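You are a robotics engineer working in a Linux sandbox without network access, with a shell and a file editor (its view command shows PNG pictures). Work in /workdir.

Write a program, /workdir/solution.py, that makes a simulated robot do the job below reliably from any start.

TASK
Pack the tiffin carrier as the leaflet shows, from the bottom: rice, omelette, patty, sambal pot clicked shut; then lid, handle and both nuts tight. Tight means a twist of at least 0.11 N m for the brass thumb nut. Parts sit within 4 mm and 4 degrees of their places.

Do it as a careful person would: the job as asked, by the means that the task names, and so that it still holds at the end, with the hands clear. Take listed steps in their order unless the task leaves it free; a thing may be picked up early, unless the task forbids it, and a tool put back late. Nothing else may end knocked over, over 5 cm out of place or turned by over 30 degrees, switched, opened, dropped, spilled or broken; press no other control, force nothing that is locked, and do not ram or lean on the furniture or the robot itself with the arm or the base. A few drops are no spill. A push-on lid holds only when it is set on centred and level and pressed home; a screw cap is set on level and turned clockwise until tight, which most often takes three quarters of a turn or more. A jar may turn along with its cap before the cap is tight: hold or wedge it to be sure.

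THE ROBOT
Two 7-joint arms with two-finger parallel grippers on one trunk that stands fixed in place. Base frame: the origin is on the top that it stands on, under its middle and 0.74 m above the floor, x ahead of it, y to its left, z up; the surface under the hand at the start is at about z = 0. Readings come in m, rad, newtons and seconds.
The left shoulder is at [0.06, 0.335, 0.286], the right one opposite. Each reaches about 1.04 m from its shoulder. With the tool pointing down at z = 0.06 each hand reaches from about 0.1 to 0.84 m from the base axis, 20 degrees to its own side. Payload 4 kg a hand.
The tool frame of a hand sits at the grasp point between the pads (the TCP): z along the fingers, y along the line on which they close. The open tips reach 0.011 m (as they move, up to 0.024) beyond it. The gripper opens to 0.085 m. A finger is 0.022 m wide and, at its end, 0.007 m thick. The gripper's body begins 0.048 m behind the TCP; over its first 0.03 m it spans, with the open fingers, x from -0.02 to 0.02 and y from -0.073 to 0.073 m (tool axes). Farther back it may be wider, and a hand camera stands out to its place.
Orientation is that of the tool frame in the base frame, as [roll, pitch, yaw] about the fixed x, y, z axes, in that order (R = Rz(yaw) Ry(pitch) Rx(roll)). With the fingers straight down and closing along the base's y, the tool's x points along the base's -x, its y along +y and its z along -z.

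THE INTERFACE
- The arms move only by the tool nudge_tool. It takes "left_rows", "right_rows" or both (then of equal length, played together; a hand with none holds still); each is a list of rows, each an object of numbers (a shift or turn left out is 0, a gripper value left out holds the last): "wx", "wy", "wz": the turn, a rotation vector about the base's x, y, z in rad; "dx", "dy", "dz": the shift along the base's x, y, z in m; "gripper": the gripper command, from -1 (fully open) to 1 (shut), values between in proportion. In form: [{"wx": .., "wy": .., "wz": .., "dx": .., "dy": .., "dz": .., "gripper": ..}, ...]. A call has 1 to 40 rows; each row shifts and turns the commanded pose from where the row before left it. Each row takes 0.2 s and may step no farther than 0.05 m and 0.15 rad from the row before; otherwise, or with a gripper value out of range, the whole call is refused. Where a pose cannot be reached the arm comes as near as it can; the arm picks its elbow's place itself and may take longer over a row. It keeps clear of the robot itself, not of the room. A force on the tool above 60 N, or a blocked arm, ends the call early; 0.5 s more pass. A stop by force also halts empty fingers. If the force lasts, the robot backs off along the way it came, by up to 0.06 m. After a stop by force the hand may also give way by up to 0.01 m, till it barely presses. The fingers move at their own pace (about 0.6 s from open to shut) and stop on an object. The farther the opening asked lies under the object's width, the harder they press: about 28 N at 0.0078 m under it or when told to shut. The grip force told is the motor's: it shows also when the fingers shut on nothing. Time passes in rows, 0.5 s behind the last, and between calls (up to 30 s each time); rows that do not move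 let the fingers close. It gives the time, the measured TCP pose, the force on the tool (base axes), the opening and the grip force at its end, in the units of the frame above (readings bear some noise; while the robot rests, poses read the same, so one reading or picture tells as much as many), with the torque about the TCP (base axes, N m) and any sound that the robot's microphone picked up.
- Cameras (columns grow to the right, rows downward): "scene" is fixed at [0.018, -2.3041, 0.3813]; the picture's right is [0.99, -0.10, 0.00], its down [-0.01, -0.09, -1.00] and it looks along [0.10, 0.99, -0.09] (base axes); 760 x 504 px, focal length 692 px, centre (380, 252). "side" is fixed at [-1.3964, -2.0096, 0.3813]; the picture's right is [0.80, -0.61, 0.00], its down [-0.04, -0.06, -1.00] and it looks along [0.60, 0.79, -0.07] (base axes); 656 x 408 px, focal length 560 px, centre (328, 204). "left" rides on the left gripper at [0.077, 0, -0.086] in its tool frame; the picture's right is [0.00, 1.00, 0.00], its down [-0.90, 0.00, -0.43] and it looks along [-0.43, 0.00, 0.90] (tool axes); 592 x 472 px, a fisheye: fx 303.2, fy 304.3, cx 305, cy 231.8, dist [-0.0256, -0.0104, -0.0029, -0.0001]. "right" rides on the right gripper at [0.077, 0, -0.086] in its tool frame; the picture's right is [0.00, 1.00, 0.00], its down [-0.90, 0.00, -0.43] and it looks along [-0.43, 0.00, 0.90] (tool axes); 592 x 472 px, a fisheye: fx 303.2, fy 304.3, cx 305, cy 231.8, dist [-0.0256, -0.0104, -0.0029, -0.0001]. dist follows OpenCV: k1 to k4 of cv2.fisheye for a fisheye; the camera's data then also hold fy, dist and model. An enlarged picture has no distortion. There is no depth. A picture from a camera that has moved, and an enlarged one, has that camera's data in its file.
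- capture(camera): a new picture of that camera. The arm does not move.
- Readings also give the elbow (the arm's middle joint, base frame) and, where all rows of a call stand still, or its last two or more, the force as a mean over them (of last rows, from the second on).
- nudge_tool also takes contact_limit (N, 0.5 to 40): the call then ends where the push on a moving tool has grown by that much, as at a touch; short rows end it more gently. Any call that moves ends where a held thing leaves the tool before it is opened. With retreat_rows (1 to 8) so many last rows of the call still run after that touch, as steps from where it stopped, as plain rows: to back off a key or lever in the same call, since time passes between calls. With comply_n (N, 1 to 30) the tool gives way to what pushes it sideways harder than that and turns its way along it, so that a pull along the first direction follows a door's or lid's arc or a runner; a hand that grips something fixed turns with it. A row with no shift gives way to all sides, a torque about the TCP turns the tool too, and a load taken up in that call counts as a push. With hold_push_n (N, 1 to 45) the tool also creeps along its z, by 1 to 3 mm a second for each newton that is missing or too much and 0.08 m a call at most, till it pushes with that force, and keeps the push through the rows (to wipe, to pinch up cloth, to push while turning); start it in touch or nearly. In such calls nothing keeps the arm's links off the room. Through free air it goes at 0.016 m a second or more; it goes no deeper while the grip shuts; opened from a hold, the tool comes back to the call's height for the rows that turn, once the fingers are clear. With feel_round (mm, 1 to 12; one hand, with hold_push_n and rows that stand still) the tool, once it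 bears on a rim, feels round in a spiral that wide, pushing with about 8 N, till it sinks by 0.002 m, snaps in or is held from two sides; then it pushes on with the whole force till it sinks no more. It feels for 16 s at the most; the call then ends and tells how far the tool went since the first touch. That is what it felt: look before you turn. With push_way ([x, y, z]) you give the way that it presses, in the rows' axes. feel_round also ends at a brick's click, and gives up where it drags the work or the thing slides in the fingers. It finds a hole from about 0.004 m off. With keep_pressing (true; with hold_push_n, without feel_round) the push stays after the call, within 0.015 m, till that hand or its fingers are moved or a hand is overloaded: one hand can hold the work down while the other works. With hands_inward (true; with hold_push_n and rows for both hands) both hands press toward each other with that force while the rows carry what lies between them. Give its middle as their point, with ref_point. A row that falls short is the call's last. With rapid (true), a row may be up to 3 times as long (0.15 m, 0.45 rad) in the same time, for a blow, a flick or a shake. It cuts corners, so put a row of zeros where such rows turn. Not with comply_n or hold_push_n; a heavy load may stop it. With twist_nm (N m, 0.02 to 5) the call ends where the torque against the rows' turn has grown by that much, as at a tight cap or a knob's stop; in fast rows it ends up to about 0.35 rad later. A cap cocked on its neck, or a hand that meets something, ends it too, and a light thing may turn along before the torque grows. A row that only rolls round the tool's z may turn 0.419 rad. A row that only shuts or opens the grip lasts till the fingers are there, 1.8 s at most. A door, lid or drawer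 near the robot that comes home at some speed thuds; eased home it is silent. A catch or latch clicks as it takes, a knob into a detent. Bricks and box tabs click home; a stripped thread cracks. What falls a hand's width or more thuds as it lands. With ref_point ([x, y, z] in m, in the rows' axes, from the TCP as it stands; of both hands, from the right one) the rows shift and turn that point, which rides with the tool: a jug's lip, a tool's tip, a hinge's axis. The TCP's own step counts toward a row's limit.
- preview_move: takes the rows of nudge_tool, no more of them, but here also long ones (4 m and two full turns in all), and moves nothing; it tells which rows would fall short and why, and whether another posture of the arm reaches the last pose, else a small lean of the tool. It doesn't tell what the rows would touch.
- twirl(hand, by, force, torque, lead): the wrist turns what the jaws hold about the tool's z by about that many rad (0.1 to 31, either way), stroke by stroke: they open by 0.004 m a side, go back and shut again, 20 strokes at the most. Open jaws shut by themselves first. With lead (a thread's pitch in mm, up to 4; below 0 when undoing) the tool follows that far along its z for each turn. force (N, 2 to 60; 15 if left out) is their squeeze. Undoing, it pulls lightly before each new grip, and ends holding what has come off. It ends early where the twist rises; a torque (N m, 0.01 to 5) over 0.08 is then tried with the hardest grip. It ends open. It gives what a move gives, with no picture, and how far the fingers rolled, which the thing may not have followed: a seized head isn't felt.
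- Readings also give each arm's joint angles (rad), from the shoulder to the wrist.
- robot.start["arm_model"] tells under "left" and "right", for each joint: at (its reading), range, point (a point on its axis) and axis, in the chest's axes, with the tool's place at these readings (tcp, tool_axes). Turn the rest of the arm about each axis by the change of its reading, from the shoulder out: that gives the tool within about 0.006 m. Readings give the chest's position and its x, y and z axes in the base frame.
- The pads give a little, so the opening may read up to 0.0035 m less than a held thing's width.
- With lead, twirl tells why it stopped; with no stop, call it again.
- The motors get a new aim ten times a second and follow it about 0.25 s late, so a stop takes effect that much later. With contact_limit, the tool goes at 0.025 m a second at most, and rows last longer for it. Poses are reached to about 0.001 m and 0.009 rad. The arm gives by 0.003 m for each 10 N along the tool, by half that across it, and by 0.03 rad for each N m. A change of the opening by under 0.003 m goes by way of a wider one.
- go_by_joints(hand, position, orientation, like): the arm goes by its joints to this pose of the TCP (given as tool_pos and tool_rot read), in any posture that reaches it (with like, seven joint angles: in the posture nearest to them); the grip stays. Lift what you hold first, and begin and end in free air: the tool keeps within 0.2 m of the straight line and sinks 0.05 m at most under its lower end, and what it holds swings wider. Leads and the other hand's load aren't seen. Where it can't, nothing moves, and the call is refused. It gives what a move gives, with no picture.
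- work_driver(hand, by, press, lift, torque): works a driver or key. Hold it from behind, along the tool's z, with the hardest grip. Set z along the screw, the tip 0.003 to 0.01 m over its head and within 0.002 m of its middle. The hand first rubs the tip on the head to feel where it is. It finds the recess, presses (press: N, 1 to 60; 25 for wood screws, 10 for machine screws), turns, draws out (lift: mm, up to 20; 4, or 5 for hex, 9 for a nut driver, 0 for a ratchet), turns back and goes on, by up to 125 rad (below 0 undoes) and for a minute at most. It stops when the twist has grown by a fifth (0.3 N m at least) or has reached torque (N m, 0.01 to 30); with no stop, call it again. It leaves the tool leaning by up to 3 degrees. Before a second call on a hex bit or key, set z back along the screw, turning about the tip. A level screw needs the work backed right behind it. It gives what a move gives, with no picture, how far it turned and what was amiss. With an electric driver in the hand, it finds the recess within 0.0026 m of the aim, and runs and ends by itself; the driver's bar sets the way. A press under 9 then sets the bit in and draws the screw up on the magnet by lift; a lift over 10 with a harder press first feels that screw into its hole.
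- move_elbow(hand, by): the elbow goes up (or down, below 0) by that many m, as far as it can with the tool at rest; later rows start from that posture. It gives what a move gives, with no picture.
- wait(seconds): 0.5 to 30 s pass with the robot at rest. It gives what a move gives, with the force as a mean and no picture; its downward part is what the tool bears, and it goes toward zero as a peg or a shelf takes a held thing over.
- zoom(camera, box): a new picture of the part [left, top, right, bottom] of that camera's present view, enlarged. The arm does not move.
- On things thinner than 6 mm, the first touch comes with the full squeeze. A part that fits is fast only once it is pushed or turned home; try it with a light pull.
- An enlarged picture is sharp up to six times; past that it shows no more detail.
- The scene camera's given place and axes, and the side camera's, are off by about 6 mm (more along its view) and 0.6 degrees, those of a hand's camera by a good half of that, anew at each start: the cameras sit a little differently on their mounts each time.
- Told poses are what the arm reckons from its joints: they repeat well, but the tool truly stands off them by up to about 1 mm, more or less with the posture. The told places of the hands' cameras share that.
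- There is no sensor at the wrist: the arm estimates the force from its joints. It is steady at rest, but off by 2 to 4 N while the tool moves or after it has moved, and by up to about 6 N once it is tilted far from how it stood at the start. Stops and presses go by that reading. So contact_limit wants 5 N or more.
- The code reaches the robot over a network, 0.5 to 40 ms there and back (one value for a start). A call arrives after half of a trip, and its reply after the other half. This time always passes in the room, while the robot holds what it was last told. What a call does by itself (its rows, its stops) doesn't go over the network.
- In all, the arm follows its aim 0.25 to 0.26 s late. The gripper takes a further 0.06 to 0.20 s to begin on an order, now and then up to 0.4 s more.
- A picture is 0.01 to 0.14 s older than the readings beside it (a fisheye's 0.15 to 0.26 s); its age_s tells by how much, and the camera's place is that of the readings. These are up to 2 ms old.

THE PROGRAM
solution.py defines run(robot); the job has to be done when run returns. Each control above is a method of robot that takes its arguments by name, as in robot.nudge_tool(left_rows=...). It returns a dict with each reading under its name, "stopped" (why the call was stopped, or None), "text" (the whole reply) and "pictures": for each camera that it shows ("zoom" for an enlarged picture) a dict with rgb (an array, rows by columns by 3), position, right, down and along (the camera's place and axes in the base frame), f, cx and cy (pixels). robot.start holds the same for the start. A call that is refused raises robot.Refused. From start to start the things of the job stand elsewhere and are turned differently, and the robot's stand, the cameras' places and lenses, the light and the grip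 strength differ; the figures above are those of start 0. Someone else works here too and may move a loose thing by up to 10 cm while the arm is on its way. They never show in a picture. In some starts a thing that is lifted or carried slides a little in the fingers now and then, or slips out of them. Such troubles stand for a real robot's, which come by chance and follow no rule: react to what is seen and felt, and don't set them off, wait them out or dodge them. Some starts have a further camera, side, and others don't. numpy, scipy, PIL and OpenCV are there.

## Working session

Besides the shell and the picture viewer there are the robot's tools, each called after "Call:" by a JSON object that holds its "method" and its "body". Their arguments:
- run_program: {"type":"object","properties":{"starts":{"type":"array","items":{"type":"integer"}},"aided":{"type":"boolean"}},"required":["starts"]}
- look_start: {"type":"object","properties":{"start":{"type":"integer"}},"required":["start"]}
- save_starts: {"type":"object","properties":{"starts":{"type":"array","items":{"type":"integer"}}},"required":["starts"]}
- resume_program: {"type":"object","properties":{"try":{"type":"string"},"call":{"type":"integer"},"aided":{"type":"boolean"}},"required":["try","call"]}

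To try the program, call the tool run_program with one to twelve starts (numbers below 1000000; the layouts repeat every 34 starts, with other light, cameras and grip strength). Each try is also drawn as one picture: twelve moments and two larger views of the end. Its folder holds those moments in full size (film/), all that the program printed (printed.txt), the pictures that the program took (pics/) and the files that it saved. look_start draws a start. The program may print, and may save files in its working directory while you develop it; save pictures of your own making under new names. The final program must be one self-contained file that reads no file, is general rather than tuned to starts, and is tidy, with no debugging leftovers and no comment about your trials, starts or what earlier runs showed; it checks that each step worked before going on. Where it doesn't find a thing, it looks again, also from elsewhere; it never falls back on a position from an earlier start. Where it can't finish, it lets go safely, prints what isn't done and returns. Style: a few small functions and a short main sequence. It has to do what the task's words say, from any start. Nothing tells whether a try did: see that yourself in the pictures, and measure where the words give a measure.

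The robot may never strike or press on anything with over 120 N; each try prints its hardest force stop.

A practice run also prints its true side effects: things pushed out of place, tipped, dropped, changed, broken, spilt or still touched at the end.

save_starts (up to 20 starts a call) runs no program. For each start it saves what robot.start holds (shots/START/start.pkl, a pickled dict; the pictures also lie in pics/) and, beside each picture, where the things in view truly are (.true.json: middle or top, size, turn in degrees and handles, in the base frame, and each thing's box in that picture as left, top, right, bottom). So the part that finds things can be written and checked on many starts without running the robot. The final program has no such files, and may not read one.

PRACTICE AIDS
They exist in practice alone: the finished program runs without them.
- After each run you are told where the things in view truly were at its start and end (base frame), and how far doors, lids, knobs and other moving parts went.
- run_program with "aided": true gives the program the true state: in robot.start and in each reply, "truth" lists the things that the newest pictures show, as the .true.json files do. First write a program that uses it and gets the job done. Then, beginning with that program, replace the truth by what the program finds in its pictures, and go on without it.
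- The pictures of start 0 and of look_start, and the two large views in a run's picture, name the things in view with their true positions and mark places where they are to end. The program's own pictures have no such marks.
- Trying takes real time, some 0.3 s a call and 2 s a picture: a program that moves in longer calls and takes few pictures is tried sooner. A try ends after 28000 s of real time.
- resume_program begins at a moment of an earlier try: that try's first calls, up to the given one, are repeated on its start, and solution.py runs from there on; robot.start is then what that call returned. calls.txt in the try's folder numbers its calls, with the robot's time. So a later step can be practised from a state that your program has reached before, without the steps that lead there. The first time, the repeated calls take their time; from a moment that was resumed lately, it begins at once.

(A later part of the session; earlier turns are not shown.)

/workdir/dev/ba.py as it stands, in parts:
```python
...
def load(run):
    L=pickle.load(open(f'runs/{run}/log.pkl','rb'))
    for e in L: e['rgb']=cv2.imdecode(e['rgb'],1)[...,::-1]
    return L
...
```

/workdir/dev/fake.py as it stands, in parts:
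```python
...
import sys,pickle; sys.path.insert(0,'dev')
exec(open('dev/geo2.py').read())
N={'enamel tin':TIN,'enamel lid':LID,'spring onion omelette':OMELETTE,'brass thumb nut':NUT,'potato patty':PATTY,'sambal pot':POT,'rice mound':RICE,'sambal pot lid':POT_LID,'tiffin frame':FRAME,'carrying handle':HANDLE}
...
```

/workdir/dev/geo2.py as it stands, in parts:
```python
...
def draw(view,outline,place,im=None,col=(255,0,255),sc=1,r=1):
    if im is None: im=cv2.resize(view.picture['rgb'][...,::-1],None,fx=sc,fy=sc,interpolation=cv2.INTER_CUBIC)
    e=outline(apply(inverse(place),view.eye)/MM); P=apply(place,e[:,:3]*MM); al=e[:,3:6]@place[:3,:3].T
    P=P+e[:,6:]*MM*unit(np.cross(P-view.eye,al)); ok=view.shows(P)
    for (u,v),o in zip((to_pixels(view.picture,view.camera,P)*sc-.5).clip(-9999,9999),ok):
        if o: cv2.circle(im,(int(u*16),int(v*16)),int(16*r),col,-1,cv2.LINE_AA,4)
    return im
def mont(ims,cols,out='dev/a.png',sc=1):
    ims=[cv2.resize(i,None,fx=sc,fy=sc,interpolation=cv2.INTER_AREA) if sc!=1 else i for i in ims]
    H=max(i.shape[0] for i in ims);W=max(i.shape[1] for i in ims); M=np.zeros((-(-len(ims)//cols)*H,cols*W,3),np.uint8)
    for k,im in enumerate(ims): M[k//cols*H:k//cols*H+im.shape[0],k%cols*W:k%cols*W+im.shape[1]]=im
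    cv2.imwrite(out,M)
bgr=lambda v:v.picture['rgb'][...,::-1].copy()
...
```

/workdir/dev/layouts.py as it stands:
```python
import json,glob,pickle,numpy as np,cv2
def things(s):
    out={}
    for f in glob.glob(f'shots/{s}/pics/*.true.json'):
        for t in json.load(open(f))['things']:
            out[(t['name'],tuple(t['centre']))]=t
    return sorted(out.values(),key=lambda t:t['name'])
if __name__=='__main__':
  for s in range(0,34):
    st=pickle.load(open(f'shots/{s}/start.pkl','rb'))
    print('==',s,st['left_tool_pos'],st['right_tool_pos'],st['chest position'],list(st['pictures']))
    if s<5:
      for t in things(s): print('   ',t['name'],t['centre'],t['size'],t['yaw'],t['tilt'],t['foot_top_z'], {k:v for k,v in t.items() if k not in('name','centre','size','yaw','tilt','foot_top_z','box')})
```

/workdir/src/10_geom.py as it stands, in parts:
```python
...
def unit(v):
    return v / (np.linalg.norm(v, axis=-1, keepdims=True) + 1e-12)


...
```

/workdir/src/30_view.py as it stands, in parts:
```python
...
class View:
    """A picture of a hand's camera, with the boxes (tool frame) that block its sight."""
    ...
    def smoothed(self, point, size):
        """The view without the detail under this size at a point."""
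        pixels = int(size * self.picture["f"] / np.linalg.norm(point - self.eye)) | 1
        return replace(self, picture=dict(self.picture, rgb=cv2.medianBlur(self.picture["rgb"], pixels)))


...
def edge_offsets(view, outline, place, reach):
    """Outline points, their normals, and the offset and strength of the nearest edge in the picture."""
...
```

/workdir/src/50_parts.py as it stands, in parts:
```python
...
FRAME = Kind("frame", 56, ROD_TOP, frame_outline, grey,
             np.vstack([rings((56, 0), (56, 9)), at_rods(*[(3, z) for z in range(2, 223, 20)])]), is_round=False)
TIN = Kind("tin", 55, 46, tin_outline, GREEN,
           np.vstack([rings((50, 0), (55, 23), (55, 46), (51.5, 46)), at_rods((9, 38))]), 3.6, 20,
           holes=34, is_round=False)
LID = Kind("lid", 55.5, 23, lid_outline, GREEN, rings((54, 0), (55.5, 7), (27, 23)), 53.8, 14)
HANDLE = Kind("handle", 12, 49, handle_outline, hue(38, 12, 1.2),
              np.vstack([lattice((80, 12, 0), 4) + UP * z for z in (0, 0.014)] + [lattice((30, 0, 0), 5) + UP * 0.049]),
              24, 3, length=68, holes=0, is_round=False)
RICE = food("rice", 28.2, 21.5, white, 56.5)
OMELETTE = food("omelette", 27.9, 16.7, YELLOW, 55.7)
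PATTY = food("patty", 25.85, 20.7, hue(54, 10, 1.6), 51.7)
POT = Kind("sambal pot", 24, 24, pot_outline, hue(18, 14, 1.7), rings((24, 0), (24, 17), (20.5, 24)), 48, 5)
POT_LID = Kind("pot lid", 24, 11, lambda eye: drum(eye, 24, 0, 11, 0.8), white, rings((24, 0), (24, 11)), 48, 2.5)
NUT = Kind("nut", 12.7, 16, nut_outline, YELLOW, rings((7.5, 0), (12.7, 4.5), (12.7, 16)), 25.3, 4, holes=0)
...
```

```bash
cd /workdir; cat > dev/calls.py <<'E'
import sys,pickle,numpy as np
np.set_printoptions(precision=1,suppress=True,linewidth=200)
L=pickle.load(open(f'runs/{sys.argv[1]}/spy.pkl','rb'))
for spec in sys.argv[2:]:
  a,b=map(int,spec.split('-')); print('--')
  for i in range(a,min(b+1,len(L))):
    n,k,e=L[i]; h=k.get('hand') or ('left' if 'left_rows' in k else 'right' if 'right_rows' in k else None)
    s=f'{i} {n} '
    rows=k.get('left_rows') or k.get('right_rows')
    if rows: s+='%d rows %s %s%s '%(len(rows),np.array([sum(r.get(x,0) for r in rows) for x in('dx','dy','dz')])*1e3,np.degrees([sum(r.get(x,0) for r in rows) for x in('wx','wy','wz')]),' grip %.1f'%((1-rows[0]['gripper'])*42.6) if 'gripper' in rows[0] else '')+str({x:y for x,y in k.items() if 'rows' not in x} or '')
    if n=='go_by_joints': s+=str(np.array(k['position'])*1e3)+' like '+str(np.round(k['like'],2).tolist())
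    if h and 't' in e: s+=' -> t%.1f %s %s %s w%.1f g%.1f F%s'%(e['t'],h[0],np.array(e[h+'_tool_pos'])*1e3,np.degrees(e[h+'_tool_rot']),e[h+'_width']*1e3,e[h+'_grip_force'],np.array(e[h+'_wrist_force']))+(' J'+str(np.round(e[h+'_joint angles'],2).tolist()) if n=='go_by_joints' or '-j' in sys.argv[0:1] else '')
    print(s,(e.get('stopped') or '')[:90],e.get('heard',''),e.get('refused',''),[l[:160] for l in e.get('text','').split('\n') if n=='nudge_tool' and not l.startswith(('left_','right_','chest','t:','left joints allow','right joints allow','truth','stopped','heard'))] or '')
E
python dev/calls.py 009_start2 394-401; python dev/calls.py 009_start0 336-341; python dev/calls.py 009_start13 33-38 205-211 388-393; python dev/calls.py 009_start17 364-369;  python dev/calls.py 009_start9 66-83 126-129
```

```text
--
394 nudge_tool 2 rows [0. 0. 0.] [0.  0.5 0. ]  -> t602.3 r [353.3  87.9 234.5] [-179.9    0.1   56.1] w57.2 g0.1 F[ 2.   2.  -0.8]    
395 nudge_tool 11 rows [  0.1   0.2 -50.2] [ 0.  -0.1  0. ] {'contact_limit': 9} -> t605.1 r [353.7  87.8 183.4] [-179.9    0.1   56.1] w57.2 g0.1 F[ 1.3  0.5 -1.6]    
396 nudge_tool 2 rows [0. 0. 1.] [0. 0. 0.]  -> t606.0 r [353.8  88.  184.7] [-179.9    0.1   56.1] w57.2 g0.1 F[ 0.6  0.3 -2.2]    
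397 nudge_tool 3 rows [0. 0. 0.] [0. 0. 0.] grip 0.0  -> t607.5 r [353.9  87.9 184.8] [-179.9    0.1   56.2] w48.0 g42.0 F[ 0.2  1.2 -2.3]    
398 nudge_tool 6 rows [0. 0. 0.] [0. 0. 0.] {'hold_push_n': 20} -> t609.3 r [354.1  88.8 184.5] [-180.    -0.4   56.1] w48.0 g41.5 F[-1.4 -3.2 19.2]    
399 nudge_tool 3 rows [0. 0. 0.] [0. 0. 0.] grip 57.0  -> t611.0 r [354.1  88.7 184.8] [-180.    -0.4   56.1] w57.2 g0.1 F[ 1.2  2.1 -1.3]    
400 nudge_tool 4 rows [-0.2 -0.3 50. ] [0. 0. 0.]  -> t612.4 r [353.   87.8 221.6] [-179.9    0.2   56.1] w57.2 g0.1 F[ 0.8  0.9 -2.4]    
401 nudge_tool 3 rows [  0.    0.  108.4] [0. 0. 0.]  -> t613.5 r [352.7  87.8 330. ] [-179.9    0.2   56.2] w57.2 g0.1 F[ 0.2  2.  -2.5]    
--
336 nudge_tool 3 rows [ 0.   0.  97.5] [0. 0. 0.]  -> t536.4 l [247.4 152.4 330.6] [-180.     0.   -23.4] w12.8 g0.0 F[-0.5 -1.  -1.5]    
337 go_by_joints [ 379.1 -158.3  330. ] like [1.0, 0.71, 0.0, 0.74, 0.0, 1.68, 0.05] -> t540.0 l [ 379.1 -159.3  329.9] [-179.8    0.1  -59.7] w12.8 g0.0 F[-0.7 -2.1  0.9] J[0.98, 0.7, -0.04, 0.76, 0.03, 1.68, 0.04]    
338 nudge_tool 9 rows [  -0.     1.  -245.6] [-0.2  0.  -0.3] grip 64.0  -> t541.3 l [ 378.9 -158.6  225.9] [179.9  -0.1 -60.1] w64.4 g0.1 F[ 0.8 -1.9  2.4]    ['left hand out of reach, approached as far as the arm can: row 4 (row 4: the arm would meet the other arm; short by 0.005 m and 0.0 rad)']
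339 nudge_tool 3 rows [  0.    0.  104.1] [0. 0. 0.]  -> t542.4 l [ 379.5 -157.7  329.1] [179.8  -0.2 -60.1] w64.4 g0.0 F[-0.4 -2.2 -1.8]    
340 go_by_joints [425.7 128.1 380. ] like [0.52, 0.25, 0.0, 1.33, 0.0, 1.56, 0.66] -> t544.9 l [425.9 128.2 379.8] [-179.9   -0.2  -67.3] w64.4 g0.2 F[-0.7 -1.4  0. ] J[0.48, 0.25, -0.02, 1.34, 0.0, 1.55, 0.67]    
341 go_by_joints [480.1 319.6 380. ] like [0.04, 0.25, 0.0, 1.33, 0.0, 1.56, 1.27] -> t547.3 l [480.3 320.3 379.6] [-179.9   -0.1  -75. ] w64.4 g0.1 F[-0.2 -1.3 -0.5] J[0.03, 0.25, 0.02, 1.33, -0.0, 1.56, 1.29]    
--
33 nudge_tool 10 rows [  0.3  -0.5 -49.9] [ 0.2  0.3 -0.1] {'contact_limit': 9} -> t56.0 r [188.  276.4  51.1] [179.8   0.2  12.2] w19.1 g0.0 F[-0.9 -0.9  1.1]    
34 nudge_tool 2 rows [0. 0. 1.] [0. 0. 0.]  -> t56.9 r [188.  276.5  52.7] [179.9   0.2  12.2] w19.1 g0.1 F[-0.4 -0.4 -0.4]    
35 nudge_tool 3 rows [0. 0. 0.] [0. 0. 0.] grip 0.0  -> t58.4 r [187.8 276.6  52.8] [179.9   0.2  11.7] w3.6 g31.3 F[-1.1  0.5 -0.3]    
36 nudge_tool 5 rows [ 0.1  0.1 50. ] [0. 0. 0.]  -> t60.4 r [188.4 277.  103.1] [179.9   0.1  11.7] w0.0 g27.3 F[ 0.  -0.3 -0.3] stopped in row 5 (right hand): the held thing left the tool; the commanded pose is now the   
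37 nudge_tool 5 rows [  0.    0.  196.9] [0. 0. 0.]  -> t61.9 r [188.  276.6 299.7] [-180.     0.1   11.7] w0.0 g26.9 F[-0.5  0.6 -1.9]    
38 nudge_tool 2 rows [ -5.1 -26.3  30.3] [-0.1 -0.   0. ]  -> t63.5 r [183.1 251.4 329.9] [179.9   0.2  11.7] w0.0 g27.5 F[1.3 0.5 0.2]    
--
205 nudge_tool 2 rows [ 0.  0. -1.] [0. 0. 0.]  -> t332.9 l [435.6 510.9  26. ] [-179.9    0.1   29.9] w72.0 g0.1 F[-0.2  1.7 -0.4]    
206 nudge_tool 3 rows [0. 0. 0.] [0. 0. 0.] grip 53.2  -> t334.4 l [435.7 510.9  26. ] [-179.9    0.1   29.9] w54.4 g4.6 F[ 0.2  1.8 -0.4]    
207 nudge_tool 5 rows [ 0.1 -0.  50. ] [0. 0. 0.]  -> t335.9 l [435.4 510.6  76.3] [-179.9    0.1   29.9] w54.4 g4.9 F[-0.6  0.3 -0.2]    
208 nudge_tool 7 rows [  0.    0.  253.7] [0. 0. 0.]  -> t337.9 l [435.7 510.5 329.5] [-179.9    0.    29.9] w54.4 g5.0 F[-1.3  0.1 -0.8]    
209 nudge_tool 1 rows [ -0.3 -14.5   0.5] [-0.1  0.1  0. ]  -> t338.6 l [435.  496.6 330.4] [-179.9    0.    29.9] w54.4 g4.8 F[-2.   1.   0.3]    
210 go_by_joints [465.1 237.6 330. ] like [0.23, 0.26, 0.0, 1.47, 0.0, 1.4, -0.29] -> t340.9 l [467.9 252.1 329.5] [-179.9    0.1    4.6] w52.7 g0.1 F[-2.3  0.5  1.6] J[0.18, 0.26, -0.0, 1.49, 0.0, 1.4, -0.27] stopped (left hand): the held thing left the tool; the commanded pose is now the measured  thud  
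211 go_by_joints [470.7 402.6 380. ] like [-0.16, 0.25, 0.0, 1.33, -0.0, 1.56, 0.91] -> t345.0 l [470.5 402.4 379.6] [-179.9    0.2  -42.9] w52.7 g0.1 F[-0.5  1.6  0.7] J[-0.19, 0.25, -0.02, 1.34, 0.01, 1.56, 0.92]    
--
388 nudge_tool 11 rows [ -0.3  -0.2 -50. ] [0.  0.2 0.2] {'contact_limit': 9} -> t637.6 r [ 465.5 -198.4   53. ] [179.8  -0.1  77.9] w19.1 g0.1 F[0.4 0.2 1.3]    
389 nudge_tool 2 rows [ 0.  0. -1.] [0. 0. 0.]  -> t638.6 r [ 465.5 -198.8   51.9] [179.8  -0.1  77.9] w19.1 g0.0 F[2.  0.  0.4]    
390 nudge_tool 3 rows [0. 0. 0.] [0. 0. 0.] grip 0.0  -> t640.1 r [ 465.6 -198.9   51.9] [179.8  -0.1  78.5] w3.6 g31.1 F[1.3 0.  1.4]    
391 nudge_tool 6 rows [-0.2 -0.1 50. ] [0. 0. 0.]  -> t641.8 r [ 466.1 -199.1  102.1] [180.    0.   78.4] w3.6 g30.7 F[ 0.5 -0.7 -0.6]    
392 nudge_tool 6 rows [  0.    0.  227.9] [0. 0. 0.]  -> t643.8 r [ 465.4 -199.4  328. ] [179.6  -0.2  78.5] w0.0 g26.5 F[ 0.4 -0.1  0. ] stopped in row 6 (right hand): the held thing left the tool; the commanded pose is now the thud  
393 nudge_tool 1 rows [0. 0. 2.] [0. 0. 0.]  -> t644.5 r [ 465.2 -199.8  329.4] [179.6  -0.2  78.5] w0.0 g26.5 F[ 0.8 -0.3  0. ]    
--
364 nudge_tool 2 rows [ 0. -1. -1.] [0. 0. 0.]  -> t618.4 r [ 470.4 -367.1   51.3] [-180.     0.1  -77.4] w19.6 g0.1 F[ 0.5  1.6 -1.6]    
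365 nudge_tool 2 rows [0. 1. 1.] [0. 0. 0.]  -> t619.3 r [ 470.4 -365.8   52.5] [-180.     0.1  -77.4] w19.6 g0.0 F[ 1.4  1.2 -2.5]    
366 nudge_tool 3 rows [0. 0. 0.] [0. 0. 0.] grip 0.0  -> t620.6 r [ 470.3 -365.7   52.4] [-180.     0.1  -77.4] w3.7 g20.7 F[ 1.5  1.8 -1.4]    
367 nudge_tool 6 rows [-0.  -0.1 50. ] [0. 0. 0.]  -> t622.3 r [ 470.1 -365.6  102.3] [-180.     0.1  -77.4] w0.0 g19.4 F[ 1.4  0.7 -2.3]    
368 nudge_tool 6 rows [  0.    0.  227.7] [0. 0. 0.]  -> t623.1 r [ 470.6 -365.5  104. ] [-179.9    0.1  -77.4] w0.0 g19.4 F[ 0.9 -0.1 -1. ] stopped in row 1 (right hand): the held thing left the tool; the commanded pose is now the   
369 nudge_tool 6 rows [  0.   0. 226.] [0. 0. 0.]  -> t624.9 r [ 469.9 -366.   329.2] [-180.     0.   -77.4] w0.0 g19.6 F[-2.3  2.1 -1.1]    
--
66 nudge_tool 2 rows [-2.  0.  2.] [ 0. -2.  0.]  -> t100.0 l [207.2 345.   79.5] [-179.9   31.6    0. ] w72.8 g0.1 F[ 0.3 -0.2  1.7]    
67 nudge_tool 2 rows [-1.  0.  0.] [0. 0. 0.]  -> t100.9 l [206.3 344.7  79.6] [-179.9   31.6    0. ] w72.8 g0.2 F[0.7 0.7 2.5]    
68 nudge_tool 10 rows [-25.8   0.3 -42.6] [-0.1 -0.2  0. ] {'contact_limit': 9} -> t103.4 l [179.7 345.4  37.1] [179.8  31.4  -0.2] w72.8 g0.1 F[ 0.8 -0.8  1.8]    
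69 nudge_tool 2 rows [1. 0. 0.] [0. 0. 0.]  -> t104.4 l [180.6 345.3  36.9] [179.8  31.3  -0.2] w72.8 g0.0 F[ 1.  -1.   0.1]    
70 nudge_tool 3 rows [0. 0. 0.] [0. 0. 0.] grip 54.0  -> t105.7 l [180.6 345.3  36.9] [179.8  31.3  -0.2] w54.1 g0.1 F[ 0.9 -1.1  0. ]    
71 nudge_tool 3 rows [0. 0. 0.] [0. 0. 0.] grip 59.0  -> t107.2 l [180.6 345.3  36.9] [179.8  31.3  -0.2] w58.8 g0.0 F[ 0.6 -0.8  0. ]    
72 nudge_tool 3 rows [0. 0. 0.] [0. 0. 0.] grip 53.0  -> t108.7 l [180.6 345.3  36.9] [179.7  31.3  -0.2] w52.9 g0.4 F[ 0.8 -0.7  0.3]    
73 nudge_tool 3 rows [0. 0. 0.] [0. 0. 0.] grip 58.1  -> t110.0 l [180.6 345.3  36.9] [179.8  31.3  -0.2] w58.0 g0.0 F[ 0.9 -0.3  0.1]    
74 nudge_tool 3 rows [0. 0. 0.] [0. 0. 0.] grip 52.1  -> t111.4 l [180.6 345.3  37. ] [179.8  31.3  -0.1] w52.9 g2.0 F[ 1.1 -0.7  1.2]    
75 nudge_tool 3 rows [0. 0. 0.] [0. 0. 0.] grip 57.6  -> t112.7 l [180.5 345.3  36.9] [179.8  31.3  -0.1] w57.6 g0.0 F[ 1.  -1.   1.4]    
76 nudge_tool 3 rows [0. 0. 0.] [0. 0. 0.] grip 51.6  -> t114.0 l [180.6 345.3  37. ] [179.8  31.3  -0.1] w52.9 g2.2 F[ 1.3 -0.9  1.4]    
77 nudge_tool 3 rows [0. 0. 0.] [0. 0. 0.] grip 57.0  -> t115.3 l [180.6 345.3  36.9] [179.8  31.3  -0.1] w57.6 g0.0 F[ 1.5 -0.4  0.9]    
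78 nudge_tool 3 rows [0. 0. 0.] [0. 0. 0.] grip 51.0  -> t117.5 l [180.5 345.3  37. ] [179.8  31.4  -0.1] w52.4 g3.4 F[ 0.7 -0.8  0.6]    
79 nudge_tool 5 rows [26.   0.1 42.7] [0. 0. 0.]  -> t119.0 l [206.6 345.3  80. ] [179.8  31.2  -0.1] w52.4 g3.9 F[ 1.  -1.1 -0.2]    
80 nudge_tool 7 rows [  0.   0. 250.] [0. 0. 0.]  -> t120.9 l [206.6 345.2 330. ] [179.8  31.   -0.2] w52.4 g3.5 F[ 0.5 -1.6 -0.5]    
81 go_by_joints [510.5 323.4 330. ] like [-0.14, -0.1, 0.0, 2.18, -0.64, 0.37, -2.3]   it found no way there; nothing moved 
82 go_by_joints [339.  499.8 380. ] like [-0.56, 0.02, 0.0, 1.6, 0.0, 1.52, 2.13] -> t124.2 l [284.1 402.  342.5] [179.8  15.8 -42.1] w50.8 g0.1 F[ 1.6 -0.3  1.9] J[-0.04, -0.05, 0.02, 1.83, 0.19, 1.56, 0.77] stopped (left hand): the held thing left the tool; the commanded pose is now the measured  thud  
83 go_by_joints [339.  499.8 380. ] like [-0.56, 0.02, 0.0, 1.6, 0.0, 1.52, 2.13] -> t128.8 l [338.7 499.9 379.8] [179.8   0.1 -89.8] w50.8 g0.1 F[-1.3 -0.6  2.1] J[-0.27, 0.02, 0.29, 1.6, -0.0, 1.52, 2.13]    
--
126 nudge_tool 2 rows [3. 1. 0.] [ 0.   0.  -0.5]  -> t202.1 l [562.9 315.4  76.3] [179.8  -0.2   0. ] w72.8 g0.0 F[-1.7 -0.5  1.5]    
127 nudge_tool 11 rows [ -0.5   0.2 -50.3] [0.2 0.2 0.1] {'contact_limit': 9} -> t204.8 l [562.7 315.8  25.6] [-179.9    0.3    0. ] w72.8 g0.0 F[-1.2 -0.4  2.2]    
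128 nudge_tool 3 rows [0. 0. 0.] [0. 0. 0.] grip 54.0  -> t206.2 l [562.9 316.1  25.9] [180.    0.2   0. ] w55.3 g3.2 F[ 0.2 -0.8  2.8]    
129 nudge_tool 6 rows [ 0.1  0.  50. ] [0. 0. 0.]  -> t208.2 l [564.2 315.2  76.1] [-179.9    0.2    0. ] w53.6 g0.0 F[-0.3  0.2  1.4] stopped in row 6 (left hand): the held thing left the tool; the commanded pose is now the    
```

```bash
cd /workdir; cat >> dev/geo2.py <<'E'
NM={'enamel tin':TIN,'enamel lid':LID,'spring onion omelette':OMELETTE,'brass thumb nut':NUT,'potato patty':PATTY,'sambal pot':POT,'rice mound':RICE,'sambal pot lid':POT_LID,'tiffin frame':FRAME,'carrying handle':HANDLE}
def runviews(run,ns=None):
    out={}
    for n,t,p,cam,tool,w,hand,mount in pickle.load(open(f'runs/{run}/views.pkl','rb')):
        if ns is None or n in ns:
            p=dict(p,rgb=cv2.imdecode(p['rgb'],1)[...,::-1].copy()); v=View(p,cam,tool,w); v.n,v.t,v.hand,v.mount=n,t,hand,mount; out[n]=v
    return out
def notes(run): return {n:(g,r,s) for n,g,r,s in pickle.load(open(f'runs/{run}/notes.pkl','rb'))}
E
cat > dev/moves.py <<'E'
"""things whose true place jumps between pictures while not near a hand"""
import sys,pickle,numpy as np
for run in sys.argv[1:]:
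    L=pickle.load(open(f'runs/{run}/spy.pkl','rb')); known=[]; print('==',run); last=None
    for i,(n,k,e) in enumerate(L):
        if 'left_tool_pos' in e: last=e
        for t in e.get('truth') or []:
            if 'tilt' not in t or 'board' in t['name']: continue
            c=np.array(t['centre'])
            if any(a==t['name'] and np.linalg.norm(c-b)<.006 for a,b in known): continue
            held=min(np.linalg.norm(c-last[h+'_tool_pos']) for h in('left','right'))<.062 and c[2]>.05
            fr=[b for a,b in known if 'frame' in a]; onc=fr and np.linalg.norm((c-fr[-1])[:2])<.005 and 'frame' not in t['name']
            known.append((t['name'],c))
            if i>23 and not held and not onc or (i>0 and sum(a==t['name'] for a,b in known)>{'enamel tin':4,'brass thumb nut':2}.get(t['name'],1) and i<=23): print(' ',i,t['name'],t['centre'],'yaw',t['yaw'],'tilt',t['tilt'])
E
python dev/moves.py 009_start{0,2,8,9,13,17}
cat > dev/show.py <<'E'
exec(open('dev/geo2.py').read())
ims=[]
for spec in sys.argv[2:]:
    run,kind,ns=spec.split(':'); ns=list(map(int,ns.split(','))); V=runviews(run,ns); N=notes(run)
    for n in ns:
        v=V[n]; im=draw(v,globals()[kind].outline,N[n][1],r=1.5) if kind and n in N else bgr(v); cv2.putText(im,f'{run[4:]} {n}'+(' %.2f'%N[n][2] if n in N else ''),(5,22),0,.7,(0,255,255),2); ims.append(im)
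mont(ims,int(sys.argv[1]),sc=min(1,1500/int(sys.argv[1])/600))
E
python dev/show.py 4 009_start2:RICE:68,91,110,116,123 009_start9:RICE:65,125 009_start2:PATTY:250,272,277,283 009_start2:OMELETTE:198
```

```text
== 009_start0
  26 red gas cooker [0.323, 0.213, -0.211] yaw -90.0 tilt 0
  39 small wok [0.293, 0.548, -0.213] yaw 0.0 tilt 0
  40 enamel tin [0.081, 0.73, 0.036] yaw 175.0 tilt 1
  41 enamel tin [0.081, 0.731, 0.024] yaw 175.0 tilt 1
  104 rice mound [0.336, -0.046, 0.036] yaw 122.0 tilt 0
  105 rice mound [0.335, -0.045, 0.026] yaw 122.0 tilt 0
  259 wok trivet [0.371, -0.147, -0.214] yaw -90.0 tilt 0
== 009_start2
  81 rice mound [0.313, 0.631, 0.028] yaw -78.0 tilt 1
  82 rice mound [0.314, 0.631, 0.017] yaw -78.0 tilt 1
== 009_start8
  153 spring onion omelette [0.42, 0.132, 0.029] yaw -93.0 tilt 0
  154 spring onion omelette [0.42, 0.132, 0.019] yaw -93.0 tilt 0
== 009_start9
  82 rice mound [0.316, 0.392, 0.024] yaw -158.0 tilt 0
  117 rice mound [0.562, 0.315, 0.027] yaw -157.0 tilt 0
  118 rice mound [0.562, 0.315, 0.017] yaw -157.0 tilt 0
== 009_start13
  192 spring onion omelette [0.435, 0.511, 0.02] yaw -125.0 tilt 0
  193 spring onion omelette [0.436, 0.511, 0.01] yaw -125.0 tilt 0
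  210 spring onion omelette [0.468, 0.399, 0.017] yaw -135.0 tilt 0
  302 potato patty [0.151, -0.483, 0.011] yaw 140.0 tilt 0
  303 potato patty [0.134, -0.408, 0.011] yaw 140.0 tilt 0
  343 potato patty [0.116, 0.092, 0.023] yaw 120.0 tilt 0
  344 potato patty [0.117, 0.092, 0.014] yaw 120.0 tilt 1
  392 enamel tin [0.473, -0.2, 0.031] yaw -74.0 tilt 0
== 009_start17
  26 enamel tin [0.253, 0.069, 0.031] yaw -119.0 tilt 0
  26 small wok [0.293, 0.148, -0.213] yaw 0.0 tilt 0
  27 enamel tin [0.255, 0.148, 0.031] yaw -122.0 tilt 0
  81 red gas cooker [0.323, -0.188, -0.211] yaw -90.0 tilt 0
  93 ginger [0.183, -0.013, -0.242] yaw 0.0 tilt 0
  106 rice mound [0.257, -0.016, 0.037] yaw 174.0 tilt 8
  107 rice mound [0.257, -0.016, 0.028] yaw 175.0 tilt 8
  214 spring onion omelette [0.317, 0.004, 0.029] yaw -2.0 tilt 0
  215 spring onion omelette [0.318, 0.003, 0.018] yaw -1.0 tilt 0
  254 gas knob [0.158, -0.543, -0.239] yaw -90.0 tilt 0
  254 gas knob [0.203, -0.608, -0.239] yaw -90.0 tilt 0
  271 enamel tin [0.278, 0.021, 0.045] yaw 0.0 tilt 1
  272 enamel tin [0.278, 0.022, 0.032] yaw 1.0 tilt 1
  326 wok trivet [0.371, -0.548, -0.214] yaw -90.0 tilt 0
```

View /workdir/dev/a.png

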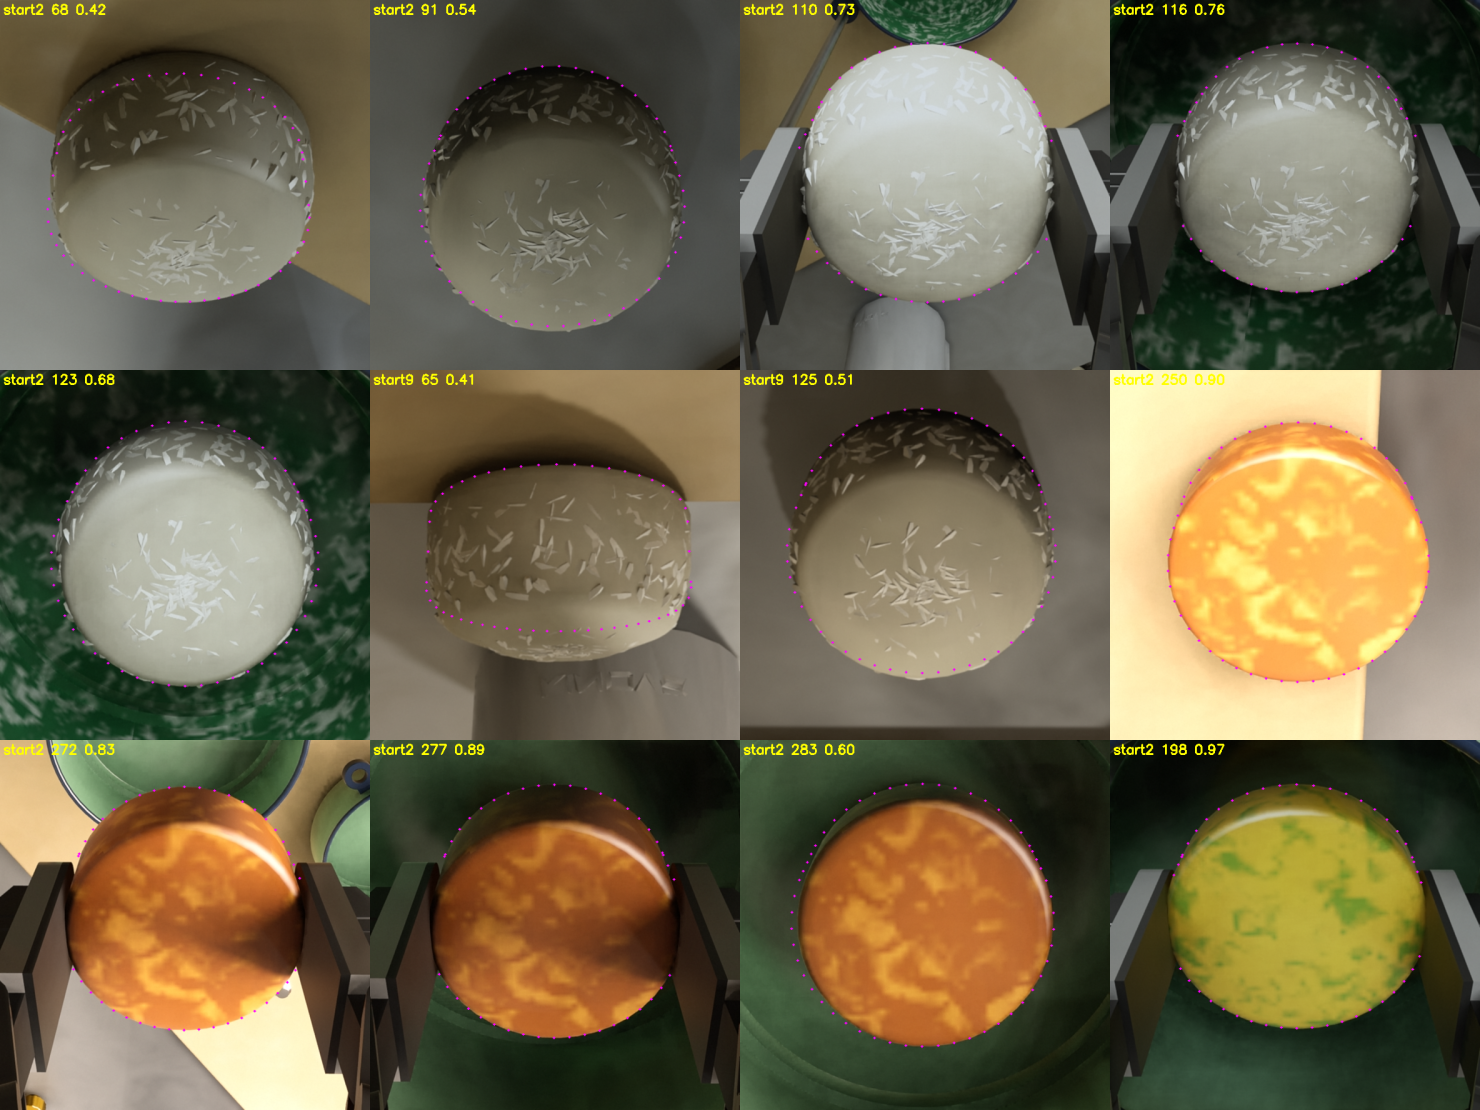

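```bash
cd /workdir; python dev/calls.py 009_start2 252-260 | cut -c1-200; for s in 0 2 8 9 13 17; do echo == $s; grep -B1 -A3 'squeeze w [45][0-9]\.. g [0-9]\.' runs/009_start$s/out.txt | grep 'squeeze\|!' | cut -c1-90; done; python - <<'E'
import pickle,numpy as np
for s in (0,2,8,9,13,17):
    L=pickle.load(open(f'runs/009_start{s}/spy.pkl','rb')); o=[]
    for i,(n,k,e) in enumerate(L):
        rows=k.get('left_rows') or k.get('right_rows'); h='left' if 'left_rows' in k else 'right'
        if rows and 'gripper' in rows[0] and 't' in e:
            a=(1-rows[0]['gripper'])*42.6
            if 43<a<54.2 : o.append('%d:%.1f/%.1f/%.1f%s'%(i,a,e[h+'_width']*1e3,e[h+'_grip_force'],'!' if e['stopped'] else ''))
    print(s,*o)
    sizes={}
    for n,k,e in L:
        for t in e.get('truth') or []:
            if t['name'] in('potato patty','rice mound','spring onion omelette'): sizes.setdefault(t['name'],set()).add(tuple(t['size'])+tuple(sorted(set(t)-{'name','centre','size','yaw','tilt','box','foot_top_z'})))
    print(sizes)
E
```

```text
--
252 nudge_tool 11 rows [  0.1  -0.6 -50.4] [-0.  -0.1 -0. ] {'contact_limit': 9} -> t405.8 r [ 332.  -321.1   34.8] [180.   0.   0.] w67.7 g0.0 F[ 0.4  2.1 -1.7]    
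253 nudge_tool 3 rows [0. 0. 0.] [0. 0. 0.] grip 49.2  -> t407.7 r [ 332.1 -321.1   35.1] [-179.9   -0.1    0. ] w50.0 g0.3 F[ 0.7 -0.1 -1.6] stopped in row 3 (right hand): the held thing left the too
254 nudge_tool 3 rows [0. 0. 0.] [0. 0. 0.] grip 54.3  -> t409.0 r [ 332.1 -321.1   35. ] [-179.9   -0.1    0. ] w54.8 g0.1 F[ 0.7 -0.1 -1. ]    
255 nudge_tool 3 rows [0. 0. 0.] [0. 0. 0.] grip 48.3  -> t410.8 r [ 332.1 -321.1   35.4] [-179.9   -0.1    0. ] w48.8 g2.4 F[ 0.2  0.5 -2. ] stopped in row 3 (right hand): the held thing left the too
256 nudge_tool 3 rows [0. 0. 0.] [0. 0. 0.] grip 53.8  -> t412.2 r [ 332.2 -321.1   35.3] [-179.9   -0.1    0. ] w53.6 g0.1 F[ 0.1  0.  -1.8]    
257 nudge_tool 3 rows [0. 0. 0.] [0. 0. 0.] grip 47.8  -> t413.5 r [ 332.1 -321.1   35.5] [-179.9   -0.1    0. ] w48.8 g2.7 F[-0.2  0.2 -1.4]    
258 nudge_tool 3 rows [0. 0. 0.] [0. 0. 0.] grip 53.4  -> t414.8 r [ 332.2 -321.1   35.4] [-179.9   -0.1    0. ] w53.2 g0.0 F[ 0.1  0.9 -1.5]    
259 nudge_tool 3 rows [0. 0. 0.] [0. 0. 0.] grip 47.4  -> t416.2 r [ 332.2 -321.2   35.5] [-179.9   -0.1    0. ] w48.8 g3.0 F[-0.2  1.3 -1. ]    
260 nudge_tool 5 rows [-0.  -0.1 50. ] [0. 0. 0.]  -> t417.7 r [ 331.4 -321.2   85.8] [-179.9   -0.1    0. ] w48.8 g3.5 F[ 1.2  0.9 -1.4]    
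== 0
[97 163s]   squeeze w 54.8 g 3.6
[121 208s]   squeeze w 54.8 g 4.5
[192 323s]   squeeze w 54.8 g 4.6
[265 434s]   ! nudge_tool  stopped in row 3 (right hand): the held thing left the tool; th
[271 442s]   squeeze w 49.6 g 4.7
== 2
[75 130s]   squeeze w 54.5 g 3.1
[96 175s]   squeeze w 55.2 g 3.0
[177 292s]   squeeze w 54.8 g 4.8
[255 411s]   ! nudge_tool  stopped in row 3 (right hand): the held thing left the tool; th
[259 416s]   squeeze w 48.8 g 3.0
== 8
[76 120s]   ! nudge_tool  stopped in row 3 (left hand): the held thing left the tool; the 
[76 120s]   squeeze w 54.4 g 3.7
[147 228s]   squeeze w 54.0 g 3.3
[168 262s]   squeeze w 54.4 g 5.4
[241 383s]   ! nudge_tool  stopped in row 3 (right hand): the held thing left the tool; th
[243 385s]   squeeze w 49.6 g 5.0
== 9
[78 118s]   squeeze w 52.4 g 3.4
[82 124s]   ! go_by_joints thud stopped (left hand): the held thing left the tool; the com
[112 179s]   squeeze w 54.1 g 4.2
[128 206s]   squeeze w 55.3 g 3.2
[129 208s]   ! nudge_tool  stopped in row 6 (left hand): the held thing left the tool; the
== 13
[110 195s]   ! nudge_tool  stopped in row 3 (left hand): the held thing left the tool; the
[110 195s]   squeeze w 54.8 g 4.3
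[186 306s]   squeeze w 54.0 g 3.2
[206 334s]   squeeze w 54.4 g 4.6
[210 341s]   ! go_by_joints thud stopped (left hand): the held thing left the tool; the co
[235 391s]   squeeze w 54.8 g 4.7
[336 552s]   ! nudge_tool  stopped in row 3 (right hand): the held thing left the tool; th
[336 552s]   squeeze w 49.1 g 3.4
[355 591s]   squeeze w 50.0 g 3.3
== 17
[101 166s]   squeeze w 55.2 g 3.3
[122 207s]   ! nudge_tool  stopped in row 3 (left hand): the held thing left the tool; the
[124 210s]   squeeze w 55.2 g 3.3
[207 354s]   squeeze w 54.5 g 4.8
[224 380s]   squeeze w 54.7 g 3.6
[332 569s]   ! nudge_tool  stopped in row 3 (right hand): the held thing left the tool; th
[332 569s]   squeeze w 50.4 g 3.3
0 95:54.0/54.8/1.9 97:53.4/54.8/3.6 119:54.0/55.2/1.6 121:53.4/54.8/4.5 192:53.2/54.8/4.6 265:49.2/50.0/2.5! 267:48.8/50.0/2.7 269:48.4/62.4/0.0 270:53.4/53.6/0.1 271:47.4/49.6/4.7
{'rice mound': {(0.058, 0.058, 0.031)}, 'spring onion omelette': {(0.056, 0.056, 0.017)}, 'potato patty': {(0.052, 0.052, 0.021)}}
2 73:54.0/54.5/0.2 75:53.0/54.5/3.1 96:54.0/55.2/3.0 177:53.2/54.8/4.8 253:49.2/50.0/0.3! 255:48.3/48.8/2.4! 256:53.8/53.6/0.1 257:47.8/48.8/2.7 258:53.4/53.2/0.0 259:47.4/48.8/3.0
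{'rice mound': {(0.058, 0.058, 0.031)}, 'spring onion omelette': {(0.056, 0.056, 0.017)}, 'potato patty': {(0.052, 0.052, 0.021)}}
8 74:54.0/54.8/2.1 76:53.5/54.4/3.7! 147:53.2/54.0/3.3 166:53.2/54.4/1.6 168:52.6/54.4/5.4 239:49.2/50.0/2.3! 241:48.7/50.0/2.4! 243:48.2/49.6/5.0
{'rice mound': {(0.058, 0.058, 0.031)}, 'spring onion omelette': {(0.056, 0.056, 0.017)}, 'potato patty': {(0.052, 0.052, 0.021)}}
9 70:54.0/54.1/0.1 72:53.0/52.9/0.4 74:52.1/52.9/2.0 76:51.6/52.9/2.2 78:51.0/52.4/3.4 106:54.0/54.4/1.5 108:53.3/54.4/1.9 110:52.8/54.4/2.9 112:52.4/54.1/4.2 128:54.0/55.3/3.2
{'rice mound': {(0.058, 0.058, 0.031)}, 'spring onion omelette': {(0.056, 0.056, 0.017)}, 'potato patty': {(0.052, 0.052, 0.021)}}
13 108:54.0/55.2/2.8 110:53.6/54.8/4.3! 186:53.2/54.0/3.2 206:53.2/54.4/4.6 235:53.2/54.8/4.7 332:49.2/49.6/0.9 334:48.4/49.1/1.5 335:53.7/54.4/0.1 336:47.7/49.1/3.4! 355:49.2/50.0/3.3
{'rice mound': {(0.058, 0.058, 0.031)}, 'spring onion omelette': {(0.056, 0.056, 0.017)}, 'potato patty': {(0.052, 0.052, 0.021)}}
17 101:54.0/55.2/3.3 122:54.0/55.2/1.1! 124:53.2/55.2/3.3 205:53.2/54.5/1.3 207:52.5/54.5/4.8 224:53.2/54.7/3.6 330:49.2/50.4/2.9 332:48.8/50.4/3.3!
{'rice mound': {(0.058, 0.058, 0.031)}, 'spring onion omelette': {(0.056, 0.056, 0.017)}, 'potato patty': {(0.052, 0.052, 0.021)}}
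```

```bash
cd /workdir; cat > dev/dent.py <<'E'
exec(open('dev/geo2.py').read())
import re
ims=[]
for run in sys.argv[1:]:
    ns=[(int(m[1]),m[2]) for m in re.finditer(r'\[(\d+) \d+s\]   locate (patty|omelette|rice)',open(f'runs/{run}/out.txt').read())]
    V=runviews(run,[n for n,_ in ns]); N=notes(run)
    for n,name in ns:
        if name=='rice': continue
        k={'patty':PATTY,'omelette':OMELETTE}[name]; v=V[n]; P=N[n][1]
        f=edge_offsets(v.smoothed(P[:3,3],.0015),k.outline,P,.002); rad=unit((f[:,:3]-P[:3,3])*(1,1,0)); sg=np.sum(rad*f[:,3:6],1); f=f[abs(sg)>.5]; rad=rad[abs(sg)>.5]; sg=sg[abs(sg)>.5]
        l=rad@v.tool[:3,:3]; a=np.arctan2(l[:,1],l[:,0]); A=np.c_[np.ones(len(a)),np.cos(a),np.sin(a),np.cos(2*a),np.sin(2*a)]; y=f[:,6]/sg*1e3; w=f[:,7].copy()
        for i in range(5): c=np.linalg.lstsq(A*w[:,None],y*w,rcond=None)[0]; w=f[:,7]/(1+((y-A@c)/.4)**2)
        print(run,n,name,'dia x %.1f y %.1f skew %.1f'%(2*(k.radius+c[0]+c[3]),2*(k.radius+c[0]-c[3]),4*c[4]),'z %.0f'%(P[2,3]*1e3))
        if name=='patty': ims.append(draw(v,k.outline,P,r=1.5))
mont(ims,6,sc=.42)
E
python dev/dent.py 009_start{0,2,8,13,17}
```

```text
009_start0 188 omelette dia x 55.7 y 55.7 skew 0.1 z 8
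009_start0 216 omelette dia x 55.6 y 55.6 skew -0.3 z 59
009_start0 261 patty dia x 51.7 y 51.6 skew 0.2 z 6
009_start0 294 patty dia x 51.8 y 51.5 skew 0.1 z 101
009_start2 166 omelette dia x 55.9 y 55.6 skew 0.3 z 8
009_start2 171 omelette dia x 55.9 y 55.8 skew 0.0 z 8
009_start2 206 omelette dia x 55.7 y 55.5 skew -0.1 z 59
009_start2 250 patty dia x 51.6 y 51.6 skew 0.0 z 8
009_start2 283 patty dia x 51.8 y 50.2 skew -0.2 z 101
009_start8 141 omelette dia x 55.7 y 55.7 skew 0.0 z 8
009_start8 161 omelette dia x 55.7 y 55.6 skew -0.1 z 8
009_start8 190 omelette dia x 56.0 y 55.5 skew -0.1 z 59
009_start8 236 patty dia x 51.6 y 51.7 skew -0.1 z -0
009_start8 268 patty dia x 51.7 y 51.4 skew 0.0 z 101
009_start13 179 omelette dia x 55.7 y 55.7 skew -0.0 z 8
009_start13 202 omelette dia x 55.8 y 55.7 skew -0.1 z -0
009_start13 232 omelette dia x 55.9 y 55.7 skew -0.1 z 8
009_start13 260 omelette dia x 55.8 y 55.5 skew -0.0 z 59
009_start13 327 patty dia x 50.9 y 51.9 skew -0.2 z 0
009_start13 351 patty dia x 51.8 y 51.7 skew 0.0 z 0
009_start13 380 patty dia x 51.8 y 51.6 skew -0.1 z 102
009_start17 201 omelette dia x 55.7 y 55.7 skew -0.1 z -0
009_start17 220 omelette dia x 55.7 y 55.7 skew -0.1 z 8
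009_start17 248 omelette dia x 55.7 y 55.8 skew -0.3 z 59
009_start17 328 patty dia x 51.6 y 51.7 skew -0.0 z -0
009_start17 356 patty dia x 51.8 y 51.7 skew 0.2 z 101
```

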